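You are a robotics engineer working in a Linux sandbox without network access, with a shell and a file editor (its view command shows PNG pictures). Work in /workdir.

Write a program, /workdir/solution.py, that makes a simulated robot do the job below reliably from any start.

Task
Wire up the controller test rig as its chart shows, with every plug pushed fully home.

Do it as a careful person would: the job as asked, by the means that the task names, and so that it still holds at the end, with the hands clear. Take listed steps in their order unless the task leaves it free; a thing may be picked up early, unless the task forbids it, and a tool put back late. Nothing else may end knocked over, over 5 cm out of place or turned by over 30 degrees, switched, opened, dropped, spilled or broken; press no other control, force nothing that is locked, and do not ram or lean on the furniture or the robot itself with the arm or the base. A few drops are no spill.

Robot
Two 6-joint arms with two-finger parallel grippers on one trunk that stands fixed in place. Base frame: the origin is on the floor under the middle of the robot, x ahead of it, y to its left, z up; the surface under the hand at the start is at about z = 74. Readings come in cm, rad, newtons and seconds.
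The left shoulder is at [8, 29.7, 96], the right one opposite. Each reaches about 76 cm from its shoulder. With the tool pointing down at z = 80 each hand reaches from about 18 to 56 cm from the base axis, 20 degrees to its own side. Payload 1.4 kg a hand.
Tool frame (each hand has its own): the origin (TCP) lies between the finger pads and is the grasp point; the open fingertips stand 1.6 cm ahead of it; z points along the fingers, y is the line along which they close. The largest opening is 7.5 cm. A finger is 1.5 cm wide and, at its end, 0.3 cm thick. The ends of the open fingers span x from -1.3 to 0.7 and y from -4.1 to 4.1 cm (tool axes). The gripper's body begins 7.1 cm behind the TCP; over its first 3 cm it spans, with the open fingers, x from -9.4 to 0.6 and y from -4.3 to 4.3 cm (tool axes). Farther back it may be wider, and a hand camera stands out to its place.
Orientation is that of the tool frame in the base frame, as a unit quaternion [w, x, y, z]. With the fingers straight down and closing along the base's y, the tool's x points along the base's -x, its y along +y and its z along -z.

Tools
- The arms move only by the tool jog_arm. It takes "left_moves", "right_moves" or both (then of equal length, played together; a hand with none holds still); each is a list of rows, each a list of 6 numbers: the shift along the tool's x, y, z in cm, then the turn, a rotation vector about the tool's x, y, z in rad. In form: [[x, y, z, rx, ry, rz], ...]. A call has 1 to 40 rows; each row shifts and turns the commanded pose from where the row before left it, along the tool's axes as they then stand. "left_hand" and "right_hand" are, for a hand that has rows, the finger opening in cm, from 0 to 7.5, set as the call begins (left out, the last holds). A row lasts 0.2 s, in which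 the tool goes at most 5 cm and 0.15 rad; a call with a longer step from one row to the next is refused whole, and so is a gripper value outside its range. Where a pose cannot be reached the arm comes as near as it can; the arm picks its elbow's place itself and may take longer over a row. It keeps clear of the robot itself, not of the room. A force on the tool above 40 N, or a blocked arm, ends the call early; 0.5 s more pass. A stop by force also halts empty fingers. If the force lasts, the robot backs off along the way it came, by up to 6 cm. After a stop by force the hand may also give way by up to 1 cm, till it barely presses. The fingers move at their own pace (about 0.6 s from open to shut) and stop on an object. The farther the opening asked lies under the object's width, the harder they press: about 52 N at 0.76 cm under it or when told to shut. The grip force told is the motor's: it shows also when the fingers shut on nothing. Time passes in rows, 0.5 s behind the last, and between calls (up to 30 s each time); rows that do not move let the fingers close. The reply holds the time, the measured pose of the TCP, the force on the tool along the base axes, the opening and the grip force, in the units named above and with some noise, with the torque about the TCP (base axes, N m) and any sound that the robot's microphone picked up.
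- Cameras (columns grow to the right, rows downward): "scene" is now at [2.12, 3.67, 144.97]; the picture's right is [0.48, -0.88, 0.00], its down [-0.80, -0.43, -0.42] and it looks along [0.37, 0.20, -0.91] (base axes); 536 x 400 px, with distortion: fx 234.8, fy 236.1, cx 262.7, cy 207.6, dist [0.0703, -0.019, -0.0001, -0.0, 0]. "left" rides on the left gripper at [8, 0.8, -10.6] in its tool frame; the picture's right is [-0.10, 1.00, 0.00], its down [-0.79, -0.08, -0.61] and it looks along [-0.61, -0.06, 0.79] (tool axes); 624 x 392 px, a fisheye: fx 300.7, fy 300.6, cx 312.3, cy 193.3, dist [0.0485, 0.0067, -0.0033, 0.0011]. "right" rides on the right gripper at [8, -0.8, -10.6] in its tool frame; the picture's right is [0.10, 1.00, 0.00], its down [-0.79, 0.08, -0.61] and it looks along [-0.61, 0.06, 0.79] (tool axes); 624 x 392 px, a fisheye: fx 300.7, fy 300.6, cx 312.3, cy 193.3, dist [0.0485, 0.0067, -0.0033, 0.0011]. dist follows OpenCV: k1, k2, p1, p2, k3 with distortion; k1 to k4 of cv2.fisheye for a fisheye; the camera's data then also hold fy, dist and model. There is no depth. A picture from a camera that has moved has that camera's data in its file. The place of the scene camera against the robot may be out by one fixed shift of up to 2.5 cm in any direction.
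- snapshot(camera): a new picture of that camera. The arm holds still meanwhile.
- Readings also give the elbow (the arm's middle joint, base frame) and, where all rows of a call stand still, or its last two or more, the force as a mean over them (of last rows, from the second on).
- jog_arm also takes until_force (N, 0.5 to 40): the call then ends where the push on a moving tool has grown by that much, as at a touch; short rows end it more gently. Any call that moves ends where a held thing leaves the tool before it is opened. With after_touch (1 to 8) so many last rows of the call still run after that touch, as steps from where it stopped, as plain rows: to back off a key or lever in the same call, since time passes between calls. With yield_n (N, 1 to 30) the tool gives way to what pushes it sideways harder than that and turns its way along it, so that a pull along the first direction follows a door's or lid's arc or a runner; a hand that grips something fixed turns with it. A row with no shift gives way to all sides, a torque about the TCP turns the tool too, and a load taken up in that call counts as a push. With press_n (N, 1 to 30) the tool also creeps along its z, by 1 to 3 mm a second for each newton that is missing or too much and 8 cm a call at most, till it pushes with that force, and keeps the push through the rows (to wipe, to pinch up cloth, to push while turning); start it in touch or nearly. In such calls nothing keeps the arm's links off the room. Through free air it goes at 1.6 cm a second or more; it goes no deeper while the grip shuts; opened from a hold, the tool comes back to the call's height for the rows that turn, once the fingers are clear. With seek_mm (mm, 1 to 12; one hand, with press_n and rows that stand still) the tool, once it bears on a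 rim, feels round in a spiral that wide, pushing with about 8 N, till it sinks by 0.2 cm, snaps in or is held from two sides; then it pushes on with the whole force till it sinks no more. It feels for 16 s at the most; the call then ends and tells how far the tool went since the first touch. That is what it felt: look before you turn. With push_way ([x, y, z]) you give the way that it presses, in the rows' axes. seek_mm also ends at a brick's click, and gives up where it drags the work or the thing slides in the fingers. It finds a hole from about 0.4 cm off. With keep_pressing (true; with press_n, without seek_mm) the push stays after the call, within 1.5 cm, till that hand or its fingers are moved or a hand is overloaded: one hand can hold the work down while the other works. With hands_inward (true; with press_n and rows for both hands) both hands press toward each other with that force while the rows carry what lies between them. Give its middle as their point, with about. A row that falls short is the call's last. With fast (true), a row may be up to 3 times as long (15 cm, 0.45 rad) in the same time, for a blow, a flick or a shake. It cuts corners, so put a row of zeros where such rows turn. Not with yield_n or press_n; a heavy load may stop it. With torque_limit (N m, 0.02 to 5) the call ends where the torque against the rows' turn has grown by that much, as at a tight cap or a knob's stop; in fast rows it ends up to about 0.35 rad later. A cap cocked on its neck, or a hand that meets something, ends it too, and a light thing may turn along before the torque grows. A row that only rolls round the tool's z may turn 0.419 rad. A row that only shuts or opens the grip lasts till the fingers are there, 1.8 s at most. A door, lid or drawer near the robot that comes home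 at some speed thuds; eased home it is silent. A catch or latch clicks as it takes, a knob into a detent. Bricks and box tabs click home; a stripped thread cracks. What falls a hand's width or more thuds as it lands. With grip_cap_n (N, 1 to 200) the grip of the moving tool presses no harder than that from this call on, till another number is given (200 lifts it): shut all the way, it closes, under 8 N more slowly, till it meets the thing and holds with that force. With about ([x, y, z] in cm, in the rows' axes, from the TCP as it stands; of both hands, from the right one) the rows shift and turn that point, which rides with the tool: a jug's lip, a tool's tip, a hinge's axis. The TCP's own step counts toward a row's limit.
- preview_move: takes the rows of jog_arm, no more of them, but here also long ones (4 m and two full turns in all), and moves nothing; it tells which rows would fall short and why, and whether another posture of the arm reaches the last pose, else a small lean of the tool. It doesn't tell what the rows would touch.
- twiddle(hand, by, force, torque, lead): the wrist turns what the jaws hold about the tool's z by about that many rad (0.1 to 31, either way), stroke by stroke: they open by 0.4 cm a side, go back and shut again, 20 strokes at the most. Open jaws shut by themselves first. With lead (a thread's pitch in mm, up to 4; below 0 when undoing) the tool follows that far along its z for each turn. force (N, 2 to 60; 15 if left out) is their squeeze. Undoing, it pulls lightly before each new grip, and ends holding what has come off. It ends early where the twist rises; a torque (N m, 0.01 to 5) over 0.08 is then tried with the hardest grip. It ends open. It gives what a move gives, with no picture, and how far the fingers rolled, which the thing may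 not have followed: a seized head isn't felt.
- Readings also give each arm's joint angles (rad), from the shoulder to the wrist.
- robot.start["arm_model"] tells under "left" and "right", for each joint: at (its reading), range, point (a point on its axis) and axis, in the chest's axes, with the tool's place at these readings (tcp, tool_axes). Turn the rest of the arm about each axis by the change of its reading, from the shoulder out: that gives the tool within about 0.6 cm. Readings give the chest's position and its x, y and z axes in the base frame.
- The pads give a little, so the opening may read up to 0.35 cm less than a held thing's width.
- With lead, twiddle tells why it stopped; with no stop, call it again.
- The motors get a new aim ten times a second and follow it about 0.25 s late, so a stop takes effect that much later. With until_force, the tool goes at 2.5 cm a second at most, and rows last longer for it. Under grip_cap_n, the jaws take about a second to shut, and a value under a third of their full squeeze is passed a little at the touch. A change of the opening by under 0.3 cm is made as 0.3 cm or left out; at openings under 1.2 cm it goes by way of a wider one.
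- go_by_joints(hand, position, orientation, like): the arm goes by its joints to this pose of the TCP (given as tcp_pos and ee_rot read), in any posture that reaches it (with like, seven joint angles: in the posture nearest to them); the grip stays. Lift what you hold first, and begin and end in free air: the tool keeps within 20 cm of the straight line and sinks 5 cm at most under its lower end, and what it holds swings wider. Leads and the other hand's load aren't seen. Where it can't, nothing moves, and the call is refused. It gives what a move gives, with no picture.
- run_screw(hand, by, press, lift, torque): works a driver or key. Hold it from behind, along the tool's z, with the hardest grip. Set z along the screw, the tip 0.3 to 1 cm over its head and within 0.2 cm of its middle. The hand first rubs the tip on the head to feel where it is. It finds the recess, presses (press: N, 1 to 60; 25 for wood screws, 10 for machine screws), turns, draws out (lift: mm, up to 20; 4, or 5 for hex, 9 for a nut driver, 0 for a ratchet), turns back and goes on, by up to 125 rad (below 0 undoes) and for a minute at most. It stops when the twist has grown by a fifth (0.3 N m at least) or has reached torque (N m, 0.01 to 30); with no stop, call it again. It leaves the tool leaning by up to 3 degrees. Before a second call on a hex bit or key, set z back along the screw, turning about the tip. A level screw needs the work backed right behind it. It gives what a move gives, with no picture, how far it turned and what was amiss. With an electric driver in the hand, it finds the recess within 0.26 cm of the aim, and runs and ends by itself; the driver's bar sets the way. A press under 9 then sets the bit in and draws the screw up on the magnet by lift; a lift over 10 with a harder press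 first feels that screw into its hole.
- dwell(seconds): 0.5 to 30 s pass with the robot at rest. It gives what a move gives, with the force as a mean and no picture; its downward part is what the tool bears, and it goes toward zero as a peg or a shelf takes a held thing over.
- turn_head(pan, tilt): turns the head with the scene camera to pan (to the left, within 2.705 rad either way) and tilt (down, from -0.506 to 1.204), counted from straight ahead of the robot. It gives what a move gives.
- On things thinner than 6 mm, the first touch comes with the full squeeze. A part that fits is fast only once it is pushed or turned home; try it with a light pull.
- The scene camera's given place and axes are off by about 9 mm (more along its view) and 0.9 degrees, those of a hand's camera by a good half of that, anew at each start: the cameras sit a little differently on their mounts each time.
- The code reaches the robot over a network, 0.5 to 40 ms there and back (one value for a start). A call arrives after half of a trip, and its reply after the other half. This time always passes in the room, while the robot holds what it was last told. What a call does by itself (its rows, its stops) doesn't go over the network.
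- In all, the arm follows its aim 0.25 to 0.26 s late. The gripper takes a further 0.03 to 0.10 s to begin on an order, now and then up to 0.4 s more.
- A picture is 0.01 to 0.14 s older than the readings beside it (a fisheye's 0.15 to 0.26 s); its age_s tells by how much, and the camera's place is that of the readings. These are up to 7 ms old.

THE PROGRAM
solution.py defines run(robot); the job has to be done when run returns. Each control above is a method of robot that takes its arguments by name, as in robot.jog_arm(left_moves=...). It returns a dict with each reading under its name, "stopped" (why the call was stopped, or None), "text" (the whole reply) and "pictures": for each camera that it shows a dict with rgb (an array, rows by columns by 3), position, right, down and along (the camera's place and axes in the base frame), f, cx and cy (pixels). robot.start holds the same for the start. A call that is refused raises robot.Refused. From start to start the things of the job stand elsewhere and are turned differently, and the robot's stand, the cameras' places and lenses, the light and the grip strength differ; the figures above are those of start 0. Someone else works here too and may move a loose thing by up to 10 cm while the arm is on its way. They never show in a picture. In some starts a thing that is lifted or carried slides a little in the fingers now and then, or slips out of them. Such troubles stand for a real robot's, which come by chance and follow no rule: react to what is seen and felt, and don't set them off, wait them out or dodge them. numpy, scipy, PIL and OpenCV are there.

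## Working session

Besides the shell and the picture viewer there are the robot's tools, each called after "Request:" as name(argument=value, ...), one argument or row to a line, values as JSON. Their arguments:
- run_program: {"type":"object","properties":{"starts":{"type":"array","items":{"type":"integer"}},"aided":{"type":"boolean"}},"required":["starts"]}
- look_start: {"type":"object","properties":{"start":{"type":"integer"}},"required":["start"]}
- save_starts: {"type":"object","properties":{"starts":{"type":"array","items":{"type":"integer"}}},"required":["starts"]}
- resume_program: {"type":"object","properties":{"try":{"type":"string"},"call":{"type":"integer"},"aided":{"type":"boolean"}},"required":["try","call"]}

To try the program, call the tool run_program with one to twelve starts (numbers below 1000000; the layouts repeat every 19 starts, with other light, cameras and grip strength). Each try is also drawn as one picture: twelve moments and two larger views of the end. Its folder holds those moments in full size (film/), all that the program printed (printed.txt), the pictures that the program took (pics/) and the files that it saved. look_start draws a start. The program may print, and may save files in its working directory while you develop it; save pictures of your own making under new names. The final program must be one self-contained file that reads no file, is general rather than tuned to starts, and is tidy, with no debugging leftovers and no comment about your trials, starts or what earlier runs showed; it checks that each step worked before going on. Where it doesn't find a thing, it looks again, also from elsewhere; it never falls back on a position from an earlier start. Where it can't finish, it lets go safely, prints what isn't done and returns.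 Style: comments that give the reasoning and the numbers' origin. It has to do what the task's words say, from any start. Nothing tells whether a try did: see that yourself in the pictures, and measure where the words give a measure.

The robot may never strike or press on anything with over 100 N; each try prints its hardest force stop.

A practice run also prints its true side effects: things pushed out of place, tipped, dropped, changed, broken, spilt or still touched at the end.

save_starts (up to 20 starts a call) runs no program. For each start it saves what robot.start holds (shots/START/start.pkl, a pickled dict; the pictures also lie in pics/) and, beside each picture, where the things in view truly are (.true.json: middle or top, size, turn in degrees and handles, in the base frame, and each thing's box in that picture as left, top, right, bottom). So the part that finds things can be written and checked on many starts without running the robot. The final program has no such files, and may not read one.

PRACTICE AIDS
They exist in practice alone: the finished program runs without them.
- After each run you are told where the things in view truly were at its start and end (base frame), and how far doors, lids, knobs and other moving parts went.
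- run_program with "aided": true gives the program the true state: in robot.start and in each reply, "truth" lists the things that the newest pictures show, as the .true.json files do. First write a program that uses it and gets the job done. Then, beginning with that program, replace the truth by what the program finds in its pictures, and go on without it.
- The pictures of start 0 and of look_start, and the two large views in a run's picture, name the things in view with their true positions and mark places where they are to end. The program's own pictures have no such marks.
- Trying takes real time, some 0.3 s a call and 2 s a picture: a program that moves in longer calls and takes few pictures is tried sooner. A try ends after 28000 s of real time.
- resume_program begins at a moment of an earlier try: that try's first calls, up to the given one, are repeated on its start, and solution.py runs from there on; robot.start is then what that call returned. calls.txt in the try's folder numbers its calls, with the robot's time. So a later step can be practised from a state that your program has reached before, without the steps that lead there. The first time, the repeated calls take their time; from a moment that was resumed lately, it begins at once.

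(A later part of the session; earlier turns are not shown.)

```bash
cd /workdir && cat src/p4b_lead.py && sed -n 1,300p src/p5_job.py
```

```text
# ---------------------------------------------------------------- how the leads move
# A lead is stiff enough to turn and drag its other plug, and its cord can cover or hook
# other plugs. To foresee this it is taken as a chain of points (x + iy) on the mat,
# from the left plug's shoulder to the right one's: 3 links of plug, 34 cm of cord, 3 of plug.

LINKS = np.r_[1.3, 1.3, 1.2, np.full(17, 2.0), 1.2, 1.3, 1.3]
RUN = np.r_[0, np.cumsum(LINKS)]
BEFORE = np.tri(24, 23, -1)                                 # the links that lead to each point
RIGID = np.eye(19)[np.clip(np.arange(23) - 2, 0, 18)]       # a plug's links share one angle
KINKS = np.diff(np.eye(19), axis=0)
BENDING = KINKS.T @ (KINKS / np.r_[1, np.full(16, 2), 1][:, None])
# The cord keeps the U in which it was laid. Its curl and the frictions (per unit of bending
# stiffness) are fitted to how far one plug turns when the other is moved: good to 10 degrees.
CURL = 3.67 * np.clip((np.r_[0, 1:34:2, 34] - 9.75) / 14.5, 0, 1)
LOOSE = np.r_[.0013 * np.clip((RUN[:-3] - 4) / 4, 0, 1), .0072, .0006, .0072]
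FAST = np.r_[np.zeros(20), np.ones(4)]
# Takes a chain to points 1 cm apart, so that their index tells how far along the lead they are.
EVEN = np.array([np.interp(np.linspace(0, RUN[-1], 43), RUN, unit) for unit in np.eye(24)])


def flat(point):
    return complex(*point[:2])


def seat(socket):
    return pose([0, SOCKETS[socket][0], 0])


def bent(chain, shoulder, yaw, firmness, anchors, friction):
    """The chain that bends least and rubs least on its way from the anchors.

    Its first plug is held at shoulder, and turned to yaw by a spring of that firmness.
    """
    angles = np.unwrap(np.angle(-np.diff(chain)))[2:-2]
    for k in range(5):
        steps = -LINKS * np.exp(1j * RIGID @ angles)
        miss, slopes = shoulder + BEFORE @ steps - anchors, (BEFORE * 1j * steps) @ RIGID
        # Dry friction is met as springs that are the softer, the farther a point slides.
        weight = friction / (np.hypot(abs(miss), .02) if k else .3)
        normal = BENDING + (slopes.conj().T @ (slopes * weight[:, None])).real
        pull = BENDING @ (angles - CURL) + (slopes.conj().T @ (weight * miss)).real
        normal[0, 0] += firmness
        pull[0] += firmness * (angles[0] - yaw)
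        angles = angles - np.clip(np.linalg.solve(normal, pull), -.5, .5)
    return shoulder - BEFORE @ (LINKS * np.exp(1j * RIGID @ angles))


def chain_between(left, right):
    """How a lead lies whose plugs have these poses."""
    chain = -BEFORE @ (LINKS * np.exp(1j * (yaw_of(left) + RIGID @ CURL)))
    anchors = flat(right[:3, 3]) + (RUN - RUN[-1]) * np.exp(1j * yaw_of(right))
    for hold in (.002, .02, 1):
        chain = bent(chain, flat(left[:3, 3]), yaw_of(left), 1e4, anchors, hold * FAST)
    return chain


def ramp(value, none, full):
    return np.clip((value - none) / (full - none), 0, 1)


def covered(kind, line, cord):
    """The cost of a cord near the plug that a line begins with.

    10 stands for a grip that is spoilt, where one more pick costs 4. A finger needs
    about 1.2 cm beside the plug, and a cord lies up to 1.5 cm off its line.
    """
    return 10 * ramp(abs(line[1:4, None] - cord).min() - kind.width / 2, 2.9, .8) ** 2


class Lead:
    """A lead as it lies now or would lie later.

    ends holds the plug at its left and at its right end, or None once that is home.
    """

    def __init__(self, chain, ends):
        self.chain, self.ends = chain, ends
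        self.line = chain @ EVEN

    def insertions(self):
        return [Move(self, end) for end in (0, 1) if self.ends[end]]


class Move:
    """One end of a lead is taken to its socket, or laid down at a spot (x + iy)."""

    def __init__(self, lead, end, spot=None):
        self.lead, self.plug, self.parks = lead, lead.ends[end], spot is not None
        # The right end is worked out as the left one of the mirrored lead.
        mirror = np.conj if end else np.asarray
        chains = [mirror(lead.chain[::-1] if end else lead.chain)]
        start, yaw = chains[0][0], np.angle(chains[0][0] - chains[0][1])
        goal = mirror(spot if self.parks else flat(seat(self.plug.goal)[:3, 3]))
        before = goal if self.parks else goal - 3.5
        way = [(start + share * (before - start), (1 - share) * yaw) for share in (.25, .5, .75, 1)] + [(goal, 0)]
        # A plug that is laid down keeps a quarter of the turn that is forced on it.
        firmness = .03 if self.parks else 1e4
        for step in way:
            chains.append(bent(chains[-1], *step, firmness, chains[-1], LOOSE + FAST * (not lead.ends[1 - end])))
        # With the lines halfway between these steps too, no plug that is passed lies over 0.8 cm from one.
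        self.sweep = np.repeat(mirror(chains) @ EVEN, 2, axis=0)
        self.sweep = (self.sweep[1:] + self.sweep[:-1]) / 2
        last = mirror(chains[-1])
        height = MAT + self.plug.kind.height / 2 if self.parks else 0
        self.goal = pose([last[0].real, last[0].imag, height], heading(np.angle(last[0] - last[1])))
        self.after = Lead(last[::-1] if end else last,
                          [None if plug is self.plug and not self.parks else plug for plug in lead.ends])
        # A lead whose ends come too near or pass each other makes a loop.
        self.looping = 15 * ramp(abs(self.sweep[2:, :10, None] - self.sweep[2:, None, -10:]).min(), 2.6, 1)
        # The hand can't lean over a plug that lies crosswise or close before the fronts.
        self.awkward = 4 * ramp(abs(yaw), .7, 1.1) + 4 * ramp(start.real, -3.5, -2)
        self.awkward += covered(self.plug.kind, self.sweep[0], self.sweep[0, 14:])
        self.against = functools.cache(self.against)

    def against(self, other):
        """What the move does to another lead, and how much that lead is in the way of its grip."""
        harm = 0.0
        for plug, line in zip(other.ends, (other.line, other.line[::-1])):
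            if plug:
                near = ramp(abs(self.sweep[..., None] - line[:16]), 1.7, .7)
                # The first 7 cm are carried over the other plug; the rest would shove or hook it.
                harm += 4 * near[2:, 7:, :4].max()
                # A cord that runs under the other one and is carried over it winds round it.
                if self.plug.kind.colour in plug.lies_on:
                    harm += 9 * near[3:, :7, :8].max()
                # A cord that lies across the lifted part takes its own plug along.
                lifted = near[0] * np.outer(ramp(np.arange(43), 15, 6), ramp(np.arange(16), 16, 6))
                harm += (1 if plug.kind.colour in self.plug.lies_on else 8) * lifted.max()
        return np.array([harm, covered(self.plug.kind, self.sweep[0], other.line)])

    def among(self, leads):
        """The harm that the move does among these leads, and the cost of its grip."""
        return sum(self.against(lead) for lead in leads if lead is not self.lead) + [self.looping, self.awkward]

    def sequel(self, leads):
        """What it then costs to put all the waiting plugs in, in the best order."""
        return least_cost(tuple(self.after if lead is self.lead else lead for lead in leads))


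@functools.lru_cache(maxsize=5000)
def least_cost(leads):
    return min((move.among(leads).sum() + move.sequel(leads) for lead in leads for move in lead.insertions), default=0)


# ---------------------------------------------------------------- handling one plug

class Errand:
    """One arm takes one plug, and pushes it into a socket or lays it down elsewhere."""

    def __init__(self, arm, move, grip):
        self.arm, self.plug, self.grip, self.kind = arm, move.plug, grip, move.plug.kind
        self.parks, self.goal = move.parks, move.goal
        if grip.reverse:
            # The wrist can't swing a reversed plug all the way round in one go.
            self.goal = pose(move.goal[:3, 3] - [1.5, 0, 0], heading(np.copysign(1.6, yaw_of(move.plug.pose))))
        self.held = None            # the plug's pose in the tool frame
        self.picture = None         # the last picture of it there
        self.skew = 0.0             # the pitch (rad) at which it is offered to the socket

    def way_in(self):
        """Down to the plug. The hand comes in from the front, since the robot's stand overhangs the mat."""
        over = self.grip.tool(self.plug, 5.0)
        over[0, 3] = max(over[0, 3], min(over[0, 3] + 4, -11))
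        high = nudged(over, [min(0, -7 - over[0, 3]), 0, 6, 0, 0, 0])
        return high, over, self.grip.tool(self.plug, 1.7), self.grip.tool(self.plug)

    def confirm(self):
        """From above the plug: is it still where it was seen? Someone may have moved it."""
        picture = self.arm.look()
        if not self.plug.socket:
            where, share = fit_lying(picture, self.kind, self.plug.pose, (12, 8, 5, 3, 2, 1.5))
            log(self.arm, 'confirm', picture.marks, round(share, 2), D(difference(where, self.plug.pose)))  #DBG
            if share > .5 and np.linalg.norm(where[:3, 3] - self.plug.pose[:3, 3]) > (.3 if picture.marks >= 5 else 1):
                self.plug.pose = where
        self.refit(picture)

    def refit(self, picture):
        if self.plug.socket:
            where, share = fit_plugged(picture, self.kind, self.plug.socket)
        else:
            # Most plugs lie flat; one that rests on a cord is raised and tilted.
            for slack in ((.7, .3, .01, .03, .3), (.7, .6, .3, .2, .3)):
                where, share = fit_near(picture, self.kind, self.plug.pose, slack,
                                        self.arm.reading("finger_gap"), (12, 8, 5, 3, 2, 1.5))
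                if share > .5:
                    break
        log(self.arm, 'refit', picture.marks, round(share, 2), D(difference(where, self.plug.pose)))  #DBG
        if share > .4 and abs(where[2, 3] - self.plug.pose[2, 3]) < .8:
            self.plug.pose = where
        elif not self.veiled(picture, self.plug.pose):
            raise Trouble("the plug is no longer where it was seen")

    def off_aim(self, above):
        """How far the fingers are from their place: along the plug, across it and upward."""
        corners = [place(tool, CORNER) for tool in (self.arm.tool(), self.grip.tool(self.plug, above))]
        return (corners[0] - corners[1]) @ heading(yaw_of(self.plug.pose))

    def take(self):
        arm, width = self.arm, self.grip.width
        arm.move(*self.way_in()[:2], opening=self.grip.opening())
        self.confirm()
        play = (self.grip.opening() - width) / 2
        for above in (1.7, .8):
            for _ in range(4):
                arm.move(self.grip.tool(self.plug, above), pace=2.0, about=CORNER)
                self.refit(arm.look())
                along, across, _ = self.off_aim(above)
                log(arm, 'hover', above, self.off_aim(above))  #DBG
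                if abs(across) < .35 * play and abs(along) < .15 * (1 + above):
                    break
        self.touch_down()
        gap = arm.grip(0)
        log(arm, 'gap', gap, width)  #DBG
        # The pads give by about 0.1 cm; a cord caught beside the plug would add 0.4.
        if not -.3 < gap - width < .12:
            raise Trouble("the fingers did not shut on the plug alone")
        # The jaws have centred the plug and lined it up; its place along them has stayed.
        picture = arm.look()
        held = inverse(picture.tool) @ self.plug.pose
        middle = place(held, [-self.grip.back, 0, 0]) * [1, 0, 1]
        along, across = held[:3, 0] * [1, 0, 1], np.array([0, np.sign(held[1, 1]), 0])
        along /= np.linalg.norm(along)
        self.held = pose(middle + self.grip.back * along, np.c_[along, across, np.cross(along, across)])
        self.watch(picture)
        log(arm, 'held', place(inverse(self.held), CORNER))  #DBG

    def touch_down(self):
        """The plugs are 1 cm high, so the fingertips have to come within 2 mm of the mat."""
        arm = self.arm
        for _ in range(3):
            drop = np.clip(self.off_aim(0)[2] - .08, 0, 1.3)
            arm.send([nudged(arm.command, [0, 0, -drop, 0, 0, 0])], pace=.3)
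            self.refit(arm.look())
            log(arm, 'down', self.off_aim(0), arm.reading('ft_force'))  #DBG
            # On the way down the joints' friction reads as up to 7 N. More is the mat, which
            # gives 5 N for each mm, and fingers that press on it would jam as they shut.
            pressing = arm.reading("ft_force")[2]
            if pressing > 9:
                arm.send([nudged(arm.command, [0, 0, (pressing - 3) / 50, 0, 0, 0])])
            if pressing > 9 or self.off_aim(0)[2] < .18:
                break

    def check_hold(self):
        if self.arm.reading("finger_gap") < max(.1, self.grip.width - .45):
            self.held = None
            raise Trouble("the plug slipped out of the fingers")

    def watch(self, picture=None):
        """See how the plug sits in the fingers now; returns its pose in the rig frame."""
        kind = self.kind
        self.check_hold()
        picture = self.picture = picture or self.arm.look()
        u, v = picture.pixels((picture.tool @ self.held)[:3, 3]).astype(int)
        # Against the blue supply, a blue plug has no outline.
        if kind.colour == "blue" and fill_hulls(picture, [SUPPLY])[v - 10:v + 10, u - 15:u + 15].any():
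            return picture.tool @ self.held

        def fit(held, reaches):
            # The jaws fix it sideways, but it can slide and pivot between them.
            return fit_near(picture, kind, picture.tool @ held, (.04, .2, .005, .1, .01), kind.width + .1, reaches)

        where, share = fit(self.held, (5, 3, 2, 1.5))
        if share < .6:
            guesses = [nudged(pose(axes=turn([0, pitch, 0])) @ self.held, [shift, 0, 0, 0, 0, 0])
                       for pitch in (-.25, 0, .25) for shift in (-.5, 0, .5)]
            moved, better = max((fit(guess, (8, 5, 3, 2, 1.5)) for guess in guesses), key=lambda fit: fit[1])
            if better > max(.7, share + .15):
                where, share = moved, better
        if share < .4 and self.veiled(picture, picture.tool @ self.held):
            return picture.tool @ self.held
        if share < .3:
            raise Trouble("the plug can't be made out in the fingers")
        self.held = inverse(picture.tool) @ where
        log(self.arm, 'watch', picture.marks, round(share, 2), 'sh', where[:3, 3], 'rot', D(difference(where, pose()))[3:], 'c', place(inverse(self.held), CORNER))  #DBG
        return where

    def veiled(self, picture, where):
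        """Whether another lead's cord lies on the plug, or hangs between it and the camera."""
        kind = self.kind
        x, y, z = np.meshgrid(np.linspace(-kind.length, kind.tip, 12), np.linspace(-.4, .4, 8) * kind.width,
                              kind.height / 2 + np.array([.15, .4]))
        points = place(where, np.stack([x, y, z], -1).reshape(8, -1, 3))
        shown = {colour: picture.sample(picture.leads[colour], points) > .6 for colour in COLOURS}
        # The supply's own front is blue.
        shown["blue"] &= picture.sample(fill_hulls(picture, [SUPPLY]), points) == 0
        log(self.arm, 'snag', max(shown[colour].mean() for colour in COLOURS if colour != kind.colour))  #DBG
        return any(shown[colour].mean() > .12 for colour in COLOURS if colour != kind.colour)

    def holding(self, where):
        """The tool's pose that puts the plug at this pose, but for its skew about the tip."""
        tip = pose([self.kind.tip, 0, 0])
        return where @ tip @ pose(axes=turn([0, self.skew, 0])) @ inverse(self.held @ tip)

    def lift(self, height):
        """Raise the plug to a height, and forward from under the stand's edge."""
        start = self.arm.tool()
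        rise = height - (start @ self.held)[2, 3]
        drawn = nudged(start, np.r_[-self.grip.shed * self.plug.pose[:2, 0], .2, 0, 0, 0])
        if self.grip.shed and self.arm.reaches(drawn):
            self.arm.move(nudged(start, [0, 0, .3, 0, 0, 0]), drawn, pace=1.0, rest=0)
            start = drawn
        ahead = np.clip(-11 - start[0, 3], 0, 4)
        self.arm.move(nudged(start, [0, 0, 1.5, 0, 0, 0]), nudged(start, [ahead, 0, rise, 0, 0, 0]), pace=1.5)
        self.watch()

    def before(self, socket, gap, height=0.0):
        """The tool's pose that holds the plug's tip this far before a socket."""
        return self.holding(pose([-gap - self.kind.tip, SOCKETS[socket][0], height]))

    def tip(self):
        return place(self.held, [self.kind.tip, 0, 0])

    def tip_offset(self, where, socket):
        return place(where, [self.kind.tip, 0, 0]) - [0, SOCKETS[socket][0], 0]

    def insert(self, socket, height):
        """Carry the plug to its socket at this height and push it home."""
        arm = self.arm
        if not self.plug.socket:
            self.lift(height)
            self.check_grip(socket)
            arm.move(self.before(socket, 2.5, height), pace=2.5)
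            self.watch()
        # The tip's height is seen least well, so the later tries aim higher and lower.
        for rise in (0, 0, .12, -.12):
            self.check_grip(socket)
            arm.move(self.before(socket, 1.3, rise), pace=1.0, about=self.tip())
            where = self.watch()
            # The fingers would pinch such a cord against the device.
            if self.veiled(self.picture, where):
                raise Trouble("another cord has caught on the plug")
            for _ in range(3):
                arm.move(self.before(socket, .5, rise), pace=1.0, about=self.tip())
                if np.linalg.norm(self.tip_offset(self.watch(), socket)[1:] - [0, rise]) < .12:
                    break
            if self.push(socket, rise):
                return
        raise Trouble(f"the plug did not go home in {socket}")

    def check_grip(self, socket):
        """A plug can pivot in the fingers. The hand follows as far as it has room; the socket sets the rest straight."""
        for skew in np.radians([0, -2, -4, 4, -6, -8, 8]):
            self.skew = skew
            seated = self.before(socket, -self.kind.tip)
            # Leant by over 50 degrees, the hand would put its camera on the mat.
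            if hand_fits(seated, self.kind.width) and -seated[2, 2] > np.cos(np.radians(50)):
                return
        raise Trouble("with this grip the hand would meet the rig")

    def push(self, socket, rise):
        """Push with a growing force till the plug snaps home; returns whether it did."""
        arm, y = self.arm, SOCKETS[socket][0]
        before = len(arm.sounds)
        arm.send(arm.settling(self.before(socket, .2, rise), self.tip()) + [arm.aim(self.before(socket, -.2, rise))])
        where = self.watch()
        trim = np.array([0, 0, rise])
        for force, sway in PUSHES:
            offset = self.tip_offset(where, socket) - [0, 0, rise]
            if force < 4 and offset[0] > .35:
                continue
            # The rim may have turned the plug in the fingers.
            self.check_grip(socket)
            # On the device's face the tip sticks till the soft wrist is bent well toward the mouth.
            trim = np.array([0, 0, rise]) - (offset[0] < .3) * np.clip(1.5 * offset * [0, 1, 1], -.4, .4)
            shoulder = [where[0, 3] + .1, y, 0] + trim
            circle = [[0, 1.5 * sway * np.sin(a), sway * np.cos(a)] for a in np.arange(8) * np.pi / 4]
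            # Beyond 22 N the wrist would count as blocked; a push that dips a little eases it.
            load = np.array([force, 0, -1.4 * max(0, force - 22)])
            stopped = arm.send([arm.loaded(self.holding(pose(shoulder + step)), load, self.held[:3, 3])
                                for step in np.array(circle + [[0, 0, 0]])], pace=.6)
            where = self.watch()
            heard = arm.sounds[before:]
            log(arm, 'push', force, heard, self.tip_offset(where, socket), 'trim', trim, arm.reading('ft_force'), stopped)  #DBG
            # On the face, a tip seems up to 0.2 cm deep. In the mouth it is deeper by 19 N, and centred.
            depth, *aside = self.tip_offset(where, socket)
            on_face = force >= 19 and depth < .3 or force >= 12 and depth < .2 and np.hypot(*aside) > .09
            # A tip that is stopped before the face sticks out farther from the fingers than was thought.
            if force == 3 and depth < -.12:
                sight = where[:3, 3] - self.picture.pose[:3, 3]
                where = nudged(where, np.r_[-depth * sight / sight[0], 0, 0, 0])
                self.held = inverse(self.picture.tool) @ where
                log(arm, 'SHORT', depth)  #DBG
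                break
            if "snap" in heard or stopped or on_face:
                break
        # A little of the push stays, so that easing off doesn't pull the plug out again.
        rest = self.holding(pose([where[0, 3], y, 0] + trim))
        arm.send([arm.loaded(rest, np.array([1.5, 0, 0]), self.held[:3, 3])], pace=1.5)
        heard = arm.sounds[before:]
        log(arm, 'RESULT', socket, heard, force, where[:3, 3] - [0, y, 0], arm.reading('ft_force'))  #DBG
        return heard.rfind("snap") > heard.rfind("pop")

    def pull(self):
        """Draw the plug out of its socket with a growing force."""
        arm, socket = self.arm, self.plug.socket
        for force in (4, 8, 12, 16, 20, 24):
            goal = self.before(socket, .4 - self.kind.tip)
            arm.send([arm.loaded(goal, np.array([-force, 0, 0]), self.held[:3, 3])], pace=.6)
            depth = self.tip_offset(self.watch(), socket)[0]
            log(arm, 'pull', force, depth, arm.sounds, arm.reading('ft_force'))  #DBG
            if depth < self.kind.tip - .6:
                return arm.move(self.before(socket, 1.5), pace=1.0)
        raise Trouble(f"the plug did not come out of {socket}")

    def lay(self, where, height):
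        """Carry the plug at this height to over where, and set it down with the hand leant as it took it."""
        arm = self.arm
        tool = pose(axes=hand_axes(self.grip.lean, yaw_of(where) + np.pi * self.grip.reverse))
        lowest = min(place(tool @ self.held, self.kind.parts[0])[:, 2].min(),
                     place(tool, [CORNER, CORNER * [-1, 1, 1]])[:, 2].min())
        tool[:3, 3] = np.r_[where[:2, 3] - (tool @ self.held)[:2, 3], MAT - lowest]
        # An upright hand reaches 9 cm ahead, so it may have to keep farther from the devices.
        tools = (nudged(tool, [-back, 0, 0, 0, 0, 0]) for back in range(9))
        tool = next((drawn for drawn in tools if hand_fits(drawn, self.grip.width + 1.2)), tool)
        arm.move(nudged(tool, [0, 0, max(.6, height - MAT - self.kind.height / 2), 0, 0, 0]), pace=2.5)
        arm.look()
        arm.move(nudged(tool, [0, 0, .8, 0, 0, 0]), pace=1.5)
        drop = arm.look().tool[2, 3] - tool[2, 3] - .15
        self.check_hold()
        arm.send([nudged(arm.command, [0, 0, -drop, 0, 0, 0])], pace=.3)

    def let_go(self):
        """Open, and rise clear of the plug and the devices."""
        arm = self.arm
        opening = max(arm.reading("finger_gap"), self.grip.width)
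        if arm.reading("grip_force") > 5:
            opening = arm.grip(min(7.5, opening + 1.2))
        self.held = None
        here = arm.tool()
        if here[2, 3] < 6:
            raised = nudged(here, [-.2, 0, 1.6, 0, 0, 0])
            arm.send([arm.aim(raised)], pace=.8, rest=0)
            # A stiff cord can turn a plug that is let go, and wedge it between the fingers.
            arm.grip(max([opening] + [wide for wide in (4, 5) if hand_fits(raised, wide)]))
            x, z = here[[0, 2], 3]
            ahead = np.clip(-11 - x, -.3, 4)
            arm.send([arm.aim(nudged(here, step)) for step in
                      ([ahead, 0, max(2, 3 - z), 0, 0, 0], [np.clip(x + ahead, -11, -7) - x, 0, 9 - z, 0, 0, 0])],
                     pace=2.0, rest=0)


# Force (N) and the radius (cm) of a small circling that helps the tip into the mouth.
```

```bash
cd /workdir && sed -n 300,600p src/p5_job.py; cat dbg.py; cat stress.py
```

```text
# Force (N) and the radius (cm) of a small circling that helps the tip into the mouth.
PUSHES = [(2.5, .25), (3, .4), (7, .2), (12, .15), (16, .15), (19, .2), (22, .2), (25, .25), (28, .25)]


# ---------------------------------------------------------------- the job

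# Where the hands look from: x, y (to each hand's side) and lean. The second view shows the sockets.
VIEWS = [(-16.5, 16, 3), (-9, 14, 3), (-17, 23, -10), (-12, 12, -12)]


class Job:
    def __init__(self, robot):
        self.robot = robot
        self.arms = [Arm(robot, "left"), Arm(robot, "right")]
        self.wiring = None          # the kind of plug for each socket that the chart names
        self.home = set()
        self.setbacks = []          # (kind, place, grip) of each try that failed
        self.laid_aside = []        # the socket of each plug that was laid elsewhere
        self.pulled = set()         # the sockets whose plugs were pulled out to make room
        self.pictures = []

    def read_wiring(self):
        """See the sockets' labels from close by and then the chart, from more places if need be.

        With the hand nearly level and its fingers shut, the camera sees the chart whole under their tips.
        """
        for x, y, z, lean in ((-7, 3, 24, 73), (-3, 0, 22, 70), (-9, 7, 22, 70), (-6, -2, 20, 66)):
            for arm in self.arms:
                close, level = pose([-3, y, 7], hand_axes(35)), pose([x, y, z], hand_axes(lean))
                if self.wiring is None and arm.allows(close) and arm.allows(level):
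                    self.make_way(arm)
                    with contextlib.suppress(Trouble):
                        arm.move(pose([-7, y, 14], hand_axes(35)), close, opening=7.5)
                        front = arm.look()
                        arm.move(pose([-7, y, 14], hand_axes(40)), level, opening=0)
                        self.wiring = read_chart(arm.look(), front) if front.marks >= 5 else None

    def open_sockets(self, name):
        return sorted((s for s in self.wiring if self.wiring[s] == name and s not in self.home),
                      key=lambda s: SOCKETS[s][0])

    def look_round(self, view):
        x, y, lean = view
        # The arm that worked last goes first, to make way.
        for arm in sorted(self.arms, key=lambda arm: arm.tool()[2, 3]):
            with contextlib.suppress(Trouble):
                arm.move(arm.perch(x, y * arm.sign, lean), opening=LOOKING)
        return [picture for picture in (arm.look() for arm in self.arms) if picture.marks >= 5]

    def check_sockets(self, pictures):
        """Renew which plugs are home; returns those that hang in their socket only part way."""
        loose = []
        for socket, name in self.wiring.items():
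            fits = [(*fit_plugged(p, KINDS[name], socket), p) for p in pictures]
            where, share, _ = max(fits, key=lambda fit: fit[1] - .01 * abs(fit[2].pose[1, 3] - fit[0][1, 3]))
            log(self.arms[0], 'check', socket, round(share, 2), where[:3, 3] - [0, SOCKETS[socket][0], 0])  #DBG
            # A plug that has not snapped in stands 0.3 cm or more proud.
            if share > .55 and where[0, 3] > -.2:
                self.home.add(socket)
            elif share > .55:
                self.home.discard(socket)
                loose.append(Plug(name, where, pictures, socket))
            elif share < .3:
                self.home.discard(socket)
        return loose

    def survey(self, thorough):
        """The plugs that are not home yet, looked for from more places until none is missing.

        A thorough survey goes on at least to the view that shows the sockets.
        """
        found, loose = [], []
        self.pictures = []
        for view in VIEWS:
            pictures = self.look_round(view)
            self.pictures += pictures
            if view is VIEWS[1] and pictures:
                loose = self.check_sockets(pictures)
            for picture in pictures:
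                for colour in COLOURS:
                    found += [(share - .006 * abs(where[1, 3] - picture.pose[1, 3]), Plug(name, where, pictures))
                              for share, name, where in find_plugs(picture, colour) if where[0, 3] < -.5]
            plugs = list(loose)
            for _, plug in sorted(found, key=lambda fit: -fit[0]):
                wanted = len(self.open_sockets(plug.name)) - sum(other.name == plug.name for other in plugs)
                if wanted > 0 and all(axis_gap(plug.pose, other.pose) > .8 for other in plugs):
                    plugs.append(plug)
            if len(plugs) + len(self.home) == len(self.wiring) and (view is not VIEWS[0] or plugs and not thorough):
                break
        log(self.arms[0], 'SURVEY', VIEWS.index(view), [p.marks for p in self.pictures], ' '.join('%s(%.1f,%.1f,%+.0f)' % (p.name, *p.pose[:2, 3], np.degrees(yaw_of(p.pose))) for p in plugs))  #DBG
        return plugs

    def leads(self, plugs):
        """Give each plug its socket, and model the leads. Two like ends are not crossed."""
        for name in KINDS:
            alike = sorted((p for p in plugs if p.name == name and not p.socket), key=lambda p: p.pose[1, 3])
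            free = [s for s in self.open_sockets(name) if s not in (p.socket for p in plugs)]
            if len(alike) < len(free):
                free.sort(key=lambda s: min([abs(SOCKETS[s][0] - p.pose[1, 3]) for p in alike], default=0))
            for plug, socket in zip(alike, free):
                plug.goal = socket
        leads = []
        for colour in COLOURS:
            sockets = [s for s in SOCKETS if s in self.wiring and KINDS[self.wiring[s]].colour == colour]
            ends = [next((plug for plug in plugs if plug.goal == s), None) for s in sockets]
            leads.append(Lead(chain_between(*(plug.pose if plug else seat(s) for plug, s in zip(ends, sockets))), ends))
        return tuple(leads)

    def grips(self, plug):
        """The ways to take a plug, as (cost, grip, whether it can go into its socket so)."""
        kind, cords = plug.kind, cords_near(plug)
        grips = [Grip(kind, lean, back) for lean in (40, 36, 32) for back in (1.9, 2.2, 1.6)]
        if not plug.socket:
            grips += [Grip(kind, lean, back) for lean in (22, 8, -15) for back in (1.9, 1.3, 2.6, .7)]
            grips += [Grip(kind, lean, .9, reverse=True) for lean in (22, 8, -15)]
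            grips += [Grip(kind, lean, 1.9, tilt) for lean in (40, 22, 8) for tilt in (7, 14) if plug.pose[1, 3] > 22]
        for grip in grips:
            grip.measure(plug, cords)
            tool = grip.tool(plug)
            turned = abs(np.arctan2(-tool[0, 1], tool[1, 1]))
            if not hand_fits(tool, grip.opening()) or turned > (1.1 if grip.lean > 30 else 1.9):
                continue
            cost = min(15, 12 * np.exp(.8 - 4 * grip.room)) + .6 * abs(grip.back - 1.9) + 4 * grip.straddles
            cost += (grip.tilt / 8) ** 2
            cost += sum(1 + 4 * (abs(grip.back - other.back) < .4 and abs(grip.lean - other.lean) < 10)
                        for name, spot, other in self.setbacks
                        if name == plug.name and np.linalg.norm(spot - plug.pose[:3, 3]) < 2)
            yield cost + abs(grip.lean - 22) / 25 + grip.reverse, grip, False
            # The grip may land 0.25 cm nearer to the shoulder than planned; twice that margin is better.
            fits, easily = (hand_fits(grip.carried(plug, seat(plug.goal) @ pose([margin, 0, 0])), kind.width + 1.2)
                            for margin in (.25, .5))
            if grip.lean > 30 and fits:
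                cost += (40 - grip.lean) / 10 + 10 * grip.straddles + 2 * (grip.shed > 0) + .5 * (not easily)
                yield cost, grip, True

    def choose(self, plugs):
        """The best next errand and its move.

        A plug goes into its socket. If that is risky, one may be laid elsewhere first;
        and if that is risky too, a plug whose cord hangs over a waiting one may come out again.
        """
        grips = functools.cache(lambda plug: list(self.grips(plug)))

        def offers(move, leads, risk):
            risk += move.among(leads)[0] + move.sequel(leads)
            # A cord that runs between the fingers goes along, and kinks from about 3 cm on.
            drag = 2 * max(0, abs(move.goal[1, 3] - move.plug.pose[1, 3]) - 3)
            return [(risk + cost + drag * grip.straddles, move, grip)
                    for cost, grip, fits in grips(move.plug) if fits != move.parks]

        def asides(plug, leads, risk):
            risk += 3 * self.laid_aside.count(plug.goal)
            return [offer for cost, move in self.parkings(plug, leads) for offer in offers(move, leads, risk + cost)]

        leads = self.leads(plugs)
        # A plug that came out to make room goes back in after the others.
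        options = [offer for lead in leads for move in lead.insertions
                   for offer in offers(move, leads, 15 * (move.plug.goal in self.pulled and len(plugs) > 1))]
        log(self.arms[0], 'order', ' '.join('%s:%.1f+%.1f+%.1f%s' % (m.plug.goal, *m.among(leads), m.sequel(leads), ''.join(c[0] for c in m.plug.lies_on)) for lead in leads for m in lead.insertions))  #DBG
        choice = self.first_in_reach(options, 4)
        if choice is None:
            options += [offer for plug in plugs if not plug.socket for offer in asides(plug, leads, 4)]
            choice = self.first_in_reach(options, 12)
        if choice is None:
            for socket in self.home:
                if any(abs(plug.at(1.5)[1] - SOCKETS[socket][0]) < 6 for plug in plugs):
                    seated = Plug(self.wiring[socket], seat(socket), plugs[0].pictures, socket)
                    options += asides(seated, self.leads(plugs + [seated]), 10)
            choice = self.first_in_reach(options, np.inf)
        draw_top(self, plugs, leads, choice)  #DBG
        return choice

    def first_in_reach(self, options, limit):
        """The cheapest of these (cost, move, grip) that an arm can do, if it costs less than limit."""
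        trials = []
        for cost, move, grip in (option for option in options if option[0] < limit):
            for arm in self.arms:
                # Across the robot's middle an arm stretches, and its wrist runs out of travel.
                across = arm.sign * (arm.frame[1, 3] - (move.plug.pose[1, 3] + move.goal[1, 3]) / 2)
                trials.append((cost + .3 * max(0, across), Errand(arm, move, grip), move))
        for cost, errand, move in sorted(trials, key=lambda trial: trial[0]):
            arm, way, end = errand.arm, errand.way_in(), errand.grip.carried(errand.plug, errand.goal)
            if hand_fits(end, errand.grip.width + 1.2) and all(map(arm.allows, (*way, end))):
                self.make_way(arm)
                if arm.reaches(*way):
                    log(arm, 'CHOSEN', move.plug.name, move.plug.goal, 'cost %.1f room %.2f %s shed %.1f' % (cost, errand.grip.room, errand.grip.straddles, errand.grip.shed), errand.grip.lean, errand.grip.back, errand.grip.tilt, errand.grip.reverse, np.r_[move.goal[:2, 3], np.degrees(yaw_of(move.goal))] if move.parks else '')  #DBG
                    return errand, move
        return None

    def parkings(self, plug, leads):
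        """The best few ways to lay a plug elsewhere, clear of all cords now and later: (cost, move)."""
        lead = next(lead for lead in leads if plug in lead.ends)
        span = 12 if plug.socket else 6
        taken = np.zeros(TOP_X.shape, bool)
        for picture in self.pictures[:2]:
            near = abs(TOP_Y - picture.pose[1, 3]) < 20
            for colour in set(COLOURS) - {plug.kind.colour}:
                taken |= near & (picture.sample(picture.leads[colour], ABOVE) > .5)
        free = cv2.distanceTransform((~taken).astype(np.uint8), cv2.DIST_L2, 3) / TOP_RES
        lane, here = SOCKETS[plug.goal][0], flat(plug.pose[:3, 3])
        later = [other.line for other in self.leads([])]
        ranked = []
        for y in np.arange(max(-30, min(lane, here.imag) - span), min(27, max(lane, here.imag) + span), .8):
            for x in (-5, -8, -11):
                move = Move(lead, lead.ends.index(plug), complex(x, y))
                line = move.sweep[-1]
                clear = free[(-line[:5].real * TOP_RES).astype(int), ((40 - line[:5].imag) * TOP_RES).astype(int)].min()
                cost = 4 * max(0, plug.kind.width / 2 + 1.6 - clear) + .05 * (abs(y - lane) + abs(line[0] - here))
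                cords = [covered(plug.kind, line, cord) for other, cord in zip(leads, later) if other is not lead]
                ranked.append((cost + move.among(leads)[0] + .6 * sum(cords), cost, move))
        return [entry[1:] for entry in sorted(ranked, key=lambda entry: entry[0])[:8]]

    def make_way(self, arm):
        """Send the other arm to its own side."""
        other = self.arms[self.arms[0] is arm]
        goal = other.perch(-14, 26 if other.side == "left" else -40, 8)
        if np.linalg.norm(difference(goal, other.tool())[:3]) > 3:
            other.send([other.aim(goal)], rest=0)

    def carry_height(self, start, end):
        """As low as may be, so that a plug that slips has little way to fall; but over plugged cords."""
        low, high = min(start, end) - 2, max(start, end) + 2
        return 1.7 if any(low < SOCKETS[socket][0] < high for socket in self.home) else 0.0

    def do(self, errand, move):
        """Carry out an errand; returns whether all went as planned."""
        arm, plug = errand.arm, errand.plug
        setback = (plug.name, plug.pose[:3, 3], errand.grip)
        height = self.carry_height(plug.pose[1, 3], move.goal[1, 3])
        arm.sounds = ""
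        try:
            errand.take()
            if move.parks:
                self.laid_aside.append(plug.goal)
                if plug.socket:
                    self.home.discard(plug.socket)
                    self.pulled.add(plug.socket)
                    errand.pull()
                errand.lift(height)
                errand.lay(errand.goal, height)
            else:
                errand.insert(plug.goal, height)
                self.home.add(plug.goal)
        except Trouble as trouble:
            print(f"{plug.kind.colour} lead: {trouble}")
            log(arm, 'TROUBLE', trouble)  #DBG
            self.setbacks.append(setback)
            if errand.held is not None:
                where = arm.tool() @ errand.held
                with contextlib.suppress(Trouble):
                    errand.lay(pose([min(where[0, 3], -6), where[1, 3], 0], heading(yaw_of(where))), where[2, 3])
        errand.let_go()
        # A plug that is pulled out of its socket pops.
        return "pop" not in arm.sounds and not any(entry is setback for entry in self.setbacks)

    def run(self):
        for arm in self.arms:
            # Leant forward, a hand's camera sees the whole bench past its fingers.
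            arm.send([pose([32, 28 * arm.sign, 97], hand_axes(20))], rest=0)
        for arm in self.arms:
            places = [([34, y, 93], 35) for y in ((22, 30, 12) if arm.side == "left" else (-6, 2, -16))]
            if not arm.find_rig(places):
                print("Not done: the test rig was not found.")
                return
            self.make_way(self.arms[self.arms[0] is arm])
        self.read_wiring()
        if self.wiring is None:
            print("Not done: the chart could not be read.")
            return
        thorough = False
        for _ in range(30):
            choice = self.choose(self.survey(thorough))
            if len(self.home) == len(self.wiring) or (thorough and choice is None):
                break
            thorough = choice is None or not self.do(*choice)
        missing = [socket for socket in self.wiring if socket not in self.home]
        print("Not done: no plug is home in " + ", ".join(missing) if missing else "All plugs are home.")


def run(robot):
    Job(robot).run()


np.set_printoptions(precision=2,suppress=True,linewidth=250)
def D(d): return np.r_[d[:3]*10,np.degrees(d[3:])]
LOGF=[];NP=[0]
def log(arm,*a):
    if not LOGF: LOGF.append(open('log.txt','w'))
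    if arm is None: return print('0 - #0',*a,file=LOGF[0],flush=True)
    if a[0]=='jog' and not a[-1] and not arm.reply.get('heard'): return
    if a[0]=='jog': a=a[:3]+((a[3] or '')[:300],arm.reply.get('heard'),arm.reading('ft_force'),arm.reading('wrist_torque'),arm.tool()[:3,3],arm.angles())
    if a[0]=='look' and a[1]>=5 and np.abs(a[2][:3]).max()<4: return
    if a[0]=='preview' and 'every row' in a[1]: return
    print('%.0f %s #%d'%(arm.reply['clock'],arm.side[0],NP[0]),*a,file=LOGF[0],flush=True)
_snap=Arm.snapshot
def _snapshot(self):
    NP[0]+=1;return _snap(self)
Arm.snapshot=_snapshot
TOPS=[]
def draw_top(job,plugs,leads,choice):
    chosen,spot=(choice[0].plug,choice[1].goal if choice[1].parks else None) if choice else (None,None)
    if not job.pictures: return
    X,Y=np.meshgrid(3-np.arange(34*9)/9,38-np.arange(74*9)/9,indexing='ij')
    P=np.stack([X,Y,np.full(X.shape,MAT+.4)],-1);ps=job.pictures[:2]
    im=np.where((Y>0)[...,None],ps[0].sample(ps[0].rgb,P),ps[-1].sample(ps[-1].rgb,P))
    im=np.ascontiguousarray(np.clip(im*140/ps[0].level,0,255).astype(np.uint8))
    px=lambda q:(np.c_[38-np.reshape(q,(-1,2))[:,1],3-np.reshape(q,(-1,2))[:,0]]*9).round().astype(np.int32)
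    for pl in plugs:
        c=place(pose([*pl.pose[:2,3],0],heading(yaw_of(pl.pose))),cords_near(pl))
        for u,v in np.unique(px(c[:,:2]),axis=0):
            if 0<=v<im.shape[0] and 0<=u<im.shape[1] and (u+v)%2: im[v,u]=255
        cv2.polylines(im,[px([pl.at(0)[:2],pl.at(2.7)[:2]])],False,(0,0,0),1)
    if chosen is not None:
        cv2.circle(im,tuple(map(int,px(chosen.at(1.3)[:2])[0])),22,(255,0,255),1)
        cv2.polylines(im,[px(np.c_[choice[1].sweep[-1].real,choice[1].sweep[-1].imag])],False,(255,0,255),1)
        if spot is not None: cv2.circle(im,tuple(map(int,px(spot[:2,3])[0])),6,(255,0,255),2)
    cv2.putText(im,'%d t%.0f'%(len(TOPS),job.arms[0].reply['clock']),(3,300),0,.5,(255,255,0),1)
    TOPS.append(im);ims=TOPS+[im*0]*(-len(TOPS)%3)
    cv2.imwrite('tops.png',np.vstack([np.hstack(ims[i:i+3]) for i in range(0,len(ims),3)])[...,::-1])
    import pickle
    with open('tops.pkl','ab') as f: pickle.dump(dict(n=NP[0],home=set(job.home),pics=[(p.pose,p.tool,p.marks) for p in job.pictures],mats=[a.mat for a in job.arms],plugs=[(p.name,p.pose,p.socket) for p in plugs],chosen=plugs.index(chosen) if chosen in plugs else None,spot=spot),f)
# practice only: injected troubles
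RNG=[None];LEFT={}
def rng(arm):
    if RNG[0] is None: RNG[0]=np.random.default_rng(int(abs(arm.first_picture.rgb.sum()))%100000+SEED)
    return RNG[0]
def chance(arm,key):
    p,n=RATES.get(key,(0,0))
    if LEFT.setdefault(key,n)>0 and rng(arm).random()<p:
        LEFT[key]-=1;return True
_watch=Errand.watch
def watch(self,picture=None):
    a=self.arm
    if picture is None and self.held is not None:
        w=a.tool()@self.held
        if w[0,3]+self.kind.tip<-.4 and w[2,3]>-1.5:
            if chance(a,'drop'):
                log(a,'INJECT drop',w[:3,3]);a.grip(self.grip.width+1.2);a.grip(0)
            elif chance(a,'slide'):
                s=rng(a).uniform(-1,1,3)*[.45,.25,.15];log(a,'INJECT slide',s)
                c=pose([-self.grip.back,0,0])
                self.held=self.held@c@pose([s[0],0,s[1]],turn([0,s[2],0]))@inverse(c)
    return _watch(self,picture)
Errand.watch=watch
_survey=Job.survey
def survey(self,thorough):
    plugs=_survey(self,thorough);a=self.arms[0]
    if plugs and chance(a,'moved'):
        s=rng(a).uniform(-1,1,2)*[4,9]*rng(a).choice([.2,1]);c=rng(a).choice([p.kind.colour for p in plugs]);log(a,'INJECT moved',c,s)
        self.fake=(c,s)
    return plugs
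Job.survey=survey
_do=Job.do
def do(self,errand,move):
    if getattr(self,'fake',None):
        s=self.fake[1];self.fake=None;p=errand.plug.pose
        errand.plug.pose=nudged(p,[np.clip(p[0,3]+s[0],-13,-4)-p[0,3],np.clip(p[1,3]+s[1],-26,24)-p[1,3],0,0,0,0])
    return _do(self,errand,move)
Job.do=do
_choose=Job.choose
def choose(self,plugs):
    a=self.arms[0]
    if plugs and chance(a,'shuffle'):
        leads=self.leads(plugs);opts=[]
        for p in plugs:
            if p.socket: continue
            lead=next(l for l in leads if p in l.ends)
            for _ in range(2):
                m=Move(lead,lead.ends.index(p),complex(rng(a).uniform(-13,-5),np.clip(p.pose[1,3]+rng(a).uniform(-8,8),-28,26)))
                r=rng(a).uniform(0,5)
                opts+=[(r+c+m.looping,m,g) for c,g,f in self.grips(p) if not f]
        c=self.first_in_reach(opts,99)
        if c:
            log(a,'INJECT shuffle');draw_top(self,plugs,leads,c);return c
    return _choose(self,plugs)
Job.choose=choose
```

```bash
cd /workdir && cat t22.py t23.py t24.py replan.py t12.py lib.py brief.sh ed.py
```

```text
from t12 import *
def survey_pics(run,i):
    t=tops(run)[i];fs=pics(run);n=len(t['pics']);ps=[]
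    for k in range(n):
        f=fs[t['n']-n+1+k];d=json.load(open(f[:-4]+'.json'));d['rgb']=cv2.imread(f)[...,::-1]
        p=Picture(d,t['mats'][0 if 'left' in f else 1]);p.pose,p.tool,p.marks=t['pics'][k];ps.append(p)
    return ps,t
if __name__=='__main__':
    ps,t=survey_pics('030_start61',0);ims=[]
    for p in ps[:4]:
        print('pic',p.pose[:3,3],[(round(s,2),n,w[:2,3].round(1)) for s,n,w in find_plugs(p,'yellow')])
        for g in (pose([-2.9,-7.8,0],heading(.22)),pose([-5.4,1.7,0],heading(.3))):
            for name in ('slim','wide'):
                w,s=fit_lying(p,KINDS[name],g,(5,3,2,1.5));print('   ',name,round(s,2),w[:3,3])
                pts=outline(p,w,KINDS[name].parts,KINDS[name].covers)[1]
                ims.append(zoom(p,p.pixels(place(w,[-1.5,0,0])).astype(int),[(pts[::2],(255,0,255))],(24,24),7,1))
    save('v/a.png',grid(ims,4))
from t22 import *
from multiprocessing import Pool
def girth(picture, colour, where):
    x, y = np.meshgrid(np.linspace(-2.2, -.5, 10), np.arange(-1.8, 1.8, .04), indexing="ij")
    points = place(where, np.stack([x, y, 0 * x], -1))
    widths = (picture.sample(picture.leads[colour], points) > .9).sum(1) * .04
    widths2 = (picture.sample(picture.leads[colour], points)).sum(1) * .04
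    _, across, up = place(inverse(where), picture.pose[:3, 3])
    return np.median(widths),np.median(widths2), abs(across / up), picture.holds(picture.pixels(points)).all()
def one(a):
    run,i=a
    t=tops(run)[i];d={n:w for n,w,s in t['plugs'] if not s}
    if not ('slim' in d and 'wide' in d): return []
    try: ps,t=survey_pics(run,i)
    except Exception: return []
    out=[]
    for k,p in enumerate(ps):
        out.append((run,i,k,girth(p,'yellow',d['slim']),girth(p,'yellow',d['wide'])))
    return out
jobs=[]
for d in sorted(glob.glob('runs/02[15-9]*')+glob.glob('runs/030*')):
    r=os.path.basename(d)
    if r!='030_start61' and os.path.exists(d+'/tops.pkl'): jobs+=[(r,i) for i in range(len(tops(r)))]
with Pool(2) as p: R=sum(p.map(one,jobs),[])
pickle.dump(R,open('v/girth.pkl','wb'))
ps,t=survey_pics('030_start61',0)
for p in ps: print(np.array(girth(p,'yellow',pose([-5.4,1.35,-2.7],heading(.25)))),np.array(girth(p,'yellow',pose([-3.05,-7.55,-2.65],heading(.25)))))
from t12 import *
import re
OFF={1:(0,5),6:(0,5),12:(0,10),4:(5,10),7:(0,-5)}
def origin(l): return np.array([47.6,14.5,77.2])+[*OFF.get(l,(0,0)),0]
class R_: pass
def arm_for(l,side):
    r=R_();r.start=pickle.load(open('shots/%d/start.pkl'%l,'rb'));a=Arm(r,side);a.frame=pose(-origin(l));return a
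def wrist_y(a,g):
    c=a.aim(g);q=a.chain.solve(c,a.angles());return (a.chain.wrist(q)+a.frame[:3,3])[:,1].max(),q
if __name__=='__main__':
  for d in sorted(glob.glob('runs/02[5-9]*')):
    run=os.path.basename(d);l=int(run.split('start')[1])%19;a=arm_for(l,'left')
    C=[x for x in open(d+'/log.txt') if ' CHOSEN ' in x];T=[t for t in tops(run) if t['plugs']]
    for x,t in zip(C,T):
        if t['chosen'] is None or ' r #' in x: continue
        n,w,s=t['plugs'][t['chosen']];m=re.search(r'shed [\d.]+ (-?\d+) ([\d.]+) (\d+) (\w+)',x)
        g=Grip(KINDS[n],int(m[1]),float(m[2]),int(m[3]),m[4]=='True');g.room=3
        class P: pose=w;kind=KINDS[n];at=lambda b:place(w,[-b,0,0])
        y,q=wrist_y(a,g.tool(P))
        if y>28: print(run,l,n,w[:2,3],round(np.degrees(yaw_of(w))),m.groups(),'wrist',round(y,1),q)
  for l in (0,4,12,1,7):
    a=arm_for(l,'left');b=arm_for(l,'right')
    print(l,'HEADSET',wrist_y(a,pose([-2.4,23.5,1.3],hand_axes(40)))[0])
    for v in VIEWS+[(-14,26,8),(-17,16,3),(-14,16,-8)]:
        g=a.perch(*v);h=b.perch(v[0],-v[1],v[2]);print('   ',v,g[:3,3],a.allows(g),round(wrist_y(a,g)[0],1),h[:3,3],b.allows(h))
from t12 import *
from multiprocessing import Pool
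WIR={s:TAKES[s] for s in SOCKETS if s!='PAD 1'}
class J(Job):
    def __init__(s,t,ps):
        s.wiring=WIR;s.home=set(t['home']);s.setbacks=[];s.laid_aside=[];s.pulled=set();s.pictures=ps;s.arms=[None]
    def first_in_reach(s,options,limit):
        o=[o for o in options if o[0]<limit and hand_fits(o[2].carried(o[1].plug,o[1].goal),o[2].width+1.2)]
        return min(o,key=lambda o:o[0]) if o else None
def one(a):
    run,i=a
    try: P,ps,t=plugs_of(run,i)
    except Exception as e: return '%s %d ERR'%(run,i)
    if not P: return None
    j=J(t,ps);t0=time.time();c=j.choose(P);leads=j.leads(P)
    old=P[t['chosen']].goal if t['chosen'] is not None else None
    order=' '.join('%s:%.1f+%.1f+%.1f%s' % (m.plug.goal, *m.among(leads), m.sequel(leads), ''.join(c[0] for c in m.plug.lies_on)) for lead in leads for m in lead.insertions)
    new=None if c is None else c[1].plug.goal
    diff=new!=old or c[1].parks!=(t['spot'] is not None)
    if diff or VERB: return '%s %d old %s%s new %s%s cost %.1f (%.1fs)\n      %s'%(run,i,old,'' if t['spot'] is None else t['spot'][:2,3].round(1),new,c[1].goal[:2,3].round(1) if c and c[1].parks else '',c[0] if c else -1,time.time()-t0,order)
VERB=os.environ.get('V')
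if __name__=='__main__':
    jobs=[]
    for pre in sys.argv[1:]:
        for d in sorted(glob.glob('runs/%s*'%pre)):
            r=os.path.basename(d);jobs+=[(r,i) for i in range(len(tops(r)))]
    with Pool(2) as p:
        for s in p.imap(one,jobs):
            if s: print(s,flush=True)
from lib import *
def tops(run):
    f=open('runs/%s/tops.pkl'%run,'rb');T=[]
    try:
        while 1:T.append(pickle.load(f))
    except EOFError: return T
def plugs_of(run,i):
    t=tops(run)[i];fs=pics(run);ps=[];n=len(t['pics'])
    for k in (0,1):
        f=fs[t['n']-n+1+k];d=json.load(open(f[:-4]+'.json'));d['rgb']=cv2.imread(f)[...,::-1];p=Picture(d,t['mats'][k]);p.pose,p.tool,p.marks=t['pics'][k];ps.append(p)
    return [Plug(n,w,ps,s) for n,w,s in t['plugs']],ps,t
if __name__=='__main__':
  ims=[]
  for run,i in (('017_start1',0),('017_start1',6),('017_start1',10),('017_start2',0),('017_start2',9),('015_start5',8),('015_start0',5)):
    P,ps,t=plugs_of(run,i)
    for pl in P:
        c=cords_near(pl);g=Grip(40,1.9);g.measure(pl,c)
        X,Y=np.meshgrid(3-np.arange(180)/20,4-np.arange(160)/20,indexing='ij');F=pose([*pl.pose[:2,3],0],heading(yaw_of(pl.pose)))
        p=min(ps,key=lambda p:abs(p.pose[1,3]-pl.pose[1,3]))
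        im=np.clip(p.sample(p.rgb,place(F,np.stack([X,Y,0*X+MAT+.6],-1)))*140/p.level,0,255).astype(np.uint8).copy()
        for x,y,z in c: im[min(179,int((3-x)*20+.5)),min(159,int((4-y)*20+.5))]=255 if z>MAT+1.3 else 0
        cv2.putText(im,'%.1f %d %.1f'%(g.room,g.straddles,g.shed),(2,12),0,.45,(255,0,255),1);ims.append(im)
  save('v/a.png',grid(ims,10))
import pickle,json,time,glob,sys,os
for f in sorted(glob.glob('/workdir/src/p*.py')): exec(compile(open(f).read(),f,'exec'))
np.set_printoptions(precision=2,suppress=True,linewidth=170)
def loadpic(png):
    d=json.load(open(png[:-4]+'.json'));d['rgb']=cv2.imread(png)[...,::-1];return Picture(d)
def save(n,rgb): cv2.imwrite(n,np.ascontiguousarray(np.clip(rgb,0,255).astype(np.uint8)[...,::-1]))
def D(d): return np.r_[d[:3]*10,np.degrees(d[3:])]
def zoom(p,centre,pts=(),half=(50,40),s=5,gamma=.8):
    M=np.array([[-s,0,(centre[0]+half[0])*s],[0,-s,(centre[1]+half[1])*s]],float)
    im=cv2.warpAffine((255*(p.rgb/255.)**gamma).astype(np.uint8),M,(2*half[0]*s,2*half[1]*s),flags=cv2.INTER_CUBIC)
    for P,col in pts:
        for q in np.reshape(P,(-1,2)):
            u=M@np.r_[q,1];cv2.circle(im,(int(u[0]*4),int(u[1]*4)),4,col,-1,cv2.LINE_AA,2)
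    return im
def grid(ims,cols):
    ims=list(ims);ims+=[ims[0]*0]*(-len(ims)%cols)
    return np.vstack([np.hstack(ims[i:i+cols]) for i in range(0,len(ims),cols)])
def plot(series,w=640,h=160,title=''):
    im=np.full((h,w,3),255,np.uint8);lo=min(np.min(s) for s in series);hi=max(np.max(s) for s in series)+1e-9
    cols=[(0,0,220),(230,120,0),(0,150,0),(200,0,0)]
    y0=int(h-8-(0-lo)/(hi-lo)*(h-16));cv2.line(im,(0,y0),(w,y0),(200,200,200))
    for s,c in zip(series,cols):
        P=np.c_[45+np.arange(len(s))/max(len(s)-1,1)*(w-50),h-8-(np.array(s)-lo)/(hi-lo)*(h-16)].astype(np.int32)
        cv2.polylines(im,[P],False,c,1,cv2.LINE_AA)
        for p in P: cv2.circle(im,tuple(map(int,p)),1,c,-1)
    for t,y in ((f'{hi:.2f} {title}',12),(f'{lo:.2f}',h-4)): cv2.putText(im,t,(0,y),0,.4,(0,0,0))
    im[-1]=0;return im
def pics(run):
    d=glob.glob('/workdir/runs/%s*/pics/'%run)[0]
    fs=sorted((f for f in os.listdir(d) if f.endswith('png') and not f.startswith('000')),key=lambda f:int(f.split('_')[0]))
    return [None]+[d+f for f in fs]
def show(run,ids,cols=4,crop=(200,40,440,260),s=2,name='v/a.png'):
    fs=pics(run);ims=[]
    for i in ids:
        im=cv2.imread(fs[i])[crop[1]:crop[3],crop[0]:crop[2],::-1]
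        im=cv2.resize((255*(im/255.)**.75).astype(np.uint8),None,fx=s,fy=s,interpolation=cv2.INTER_CUBIC if s>1 else cv2.INTER_AREA)[::-1,::-1].copy()
        cv2.putText(im,str(i),(5,20),0,.7,(255,0,255),2);ims.append(im)
    save(name,grid(ims,cols))
def log(*a): pass
def draw_top(*a): pass
#!/bin/bash
# brief.sh RUNPREFIX [tags]
for d in /workdir/runs/$1*; do echo "== $(basename $d)"; grep -E " (${2:-CHOSEN|RESULT|MISS|jog|TROUBLE}) " $d/log.txt | grep -vE " jog [0-9]+ [^ ]+  snap" | sed -e 's/the force on the tool //' -e 's/(the readings are from after the stop)//' -e 's/; the commanded pose is now the measured one//' | cut -c1-${W:-150}; done
class Ed:
    def __init__(self,f): self.f='/workdir/'+f;self.s=open(self.f).read()
    def sub(self,a,b):
        assert self.s.count(a)==1,(self.s.count(a),a)
        self.s=self.s.replace(a,b);return self
    def between(self,a,b,new):
        i=self.s.index(a);j=self.s.index(b,i) if b else len(self.s)
        self.s=self.s[:i]+new+self.s[j:];return self
    def save(self): open(self.f,'w').write(self.s)
```

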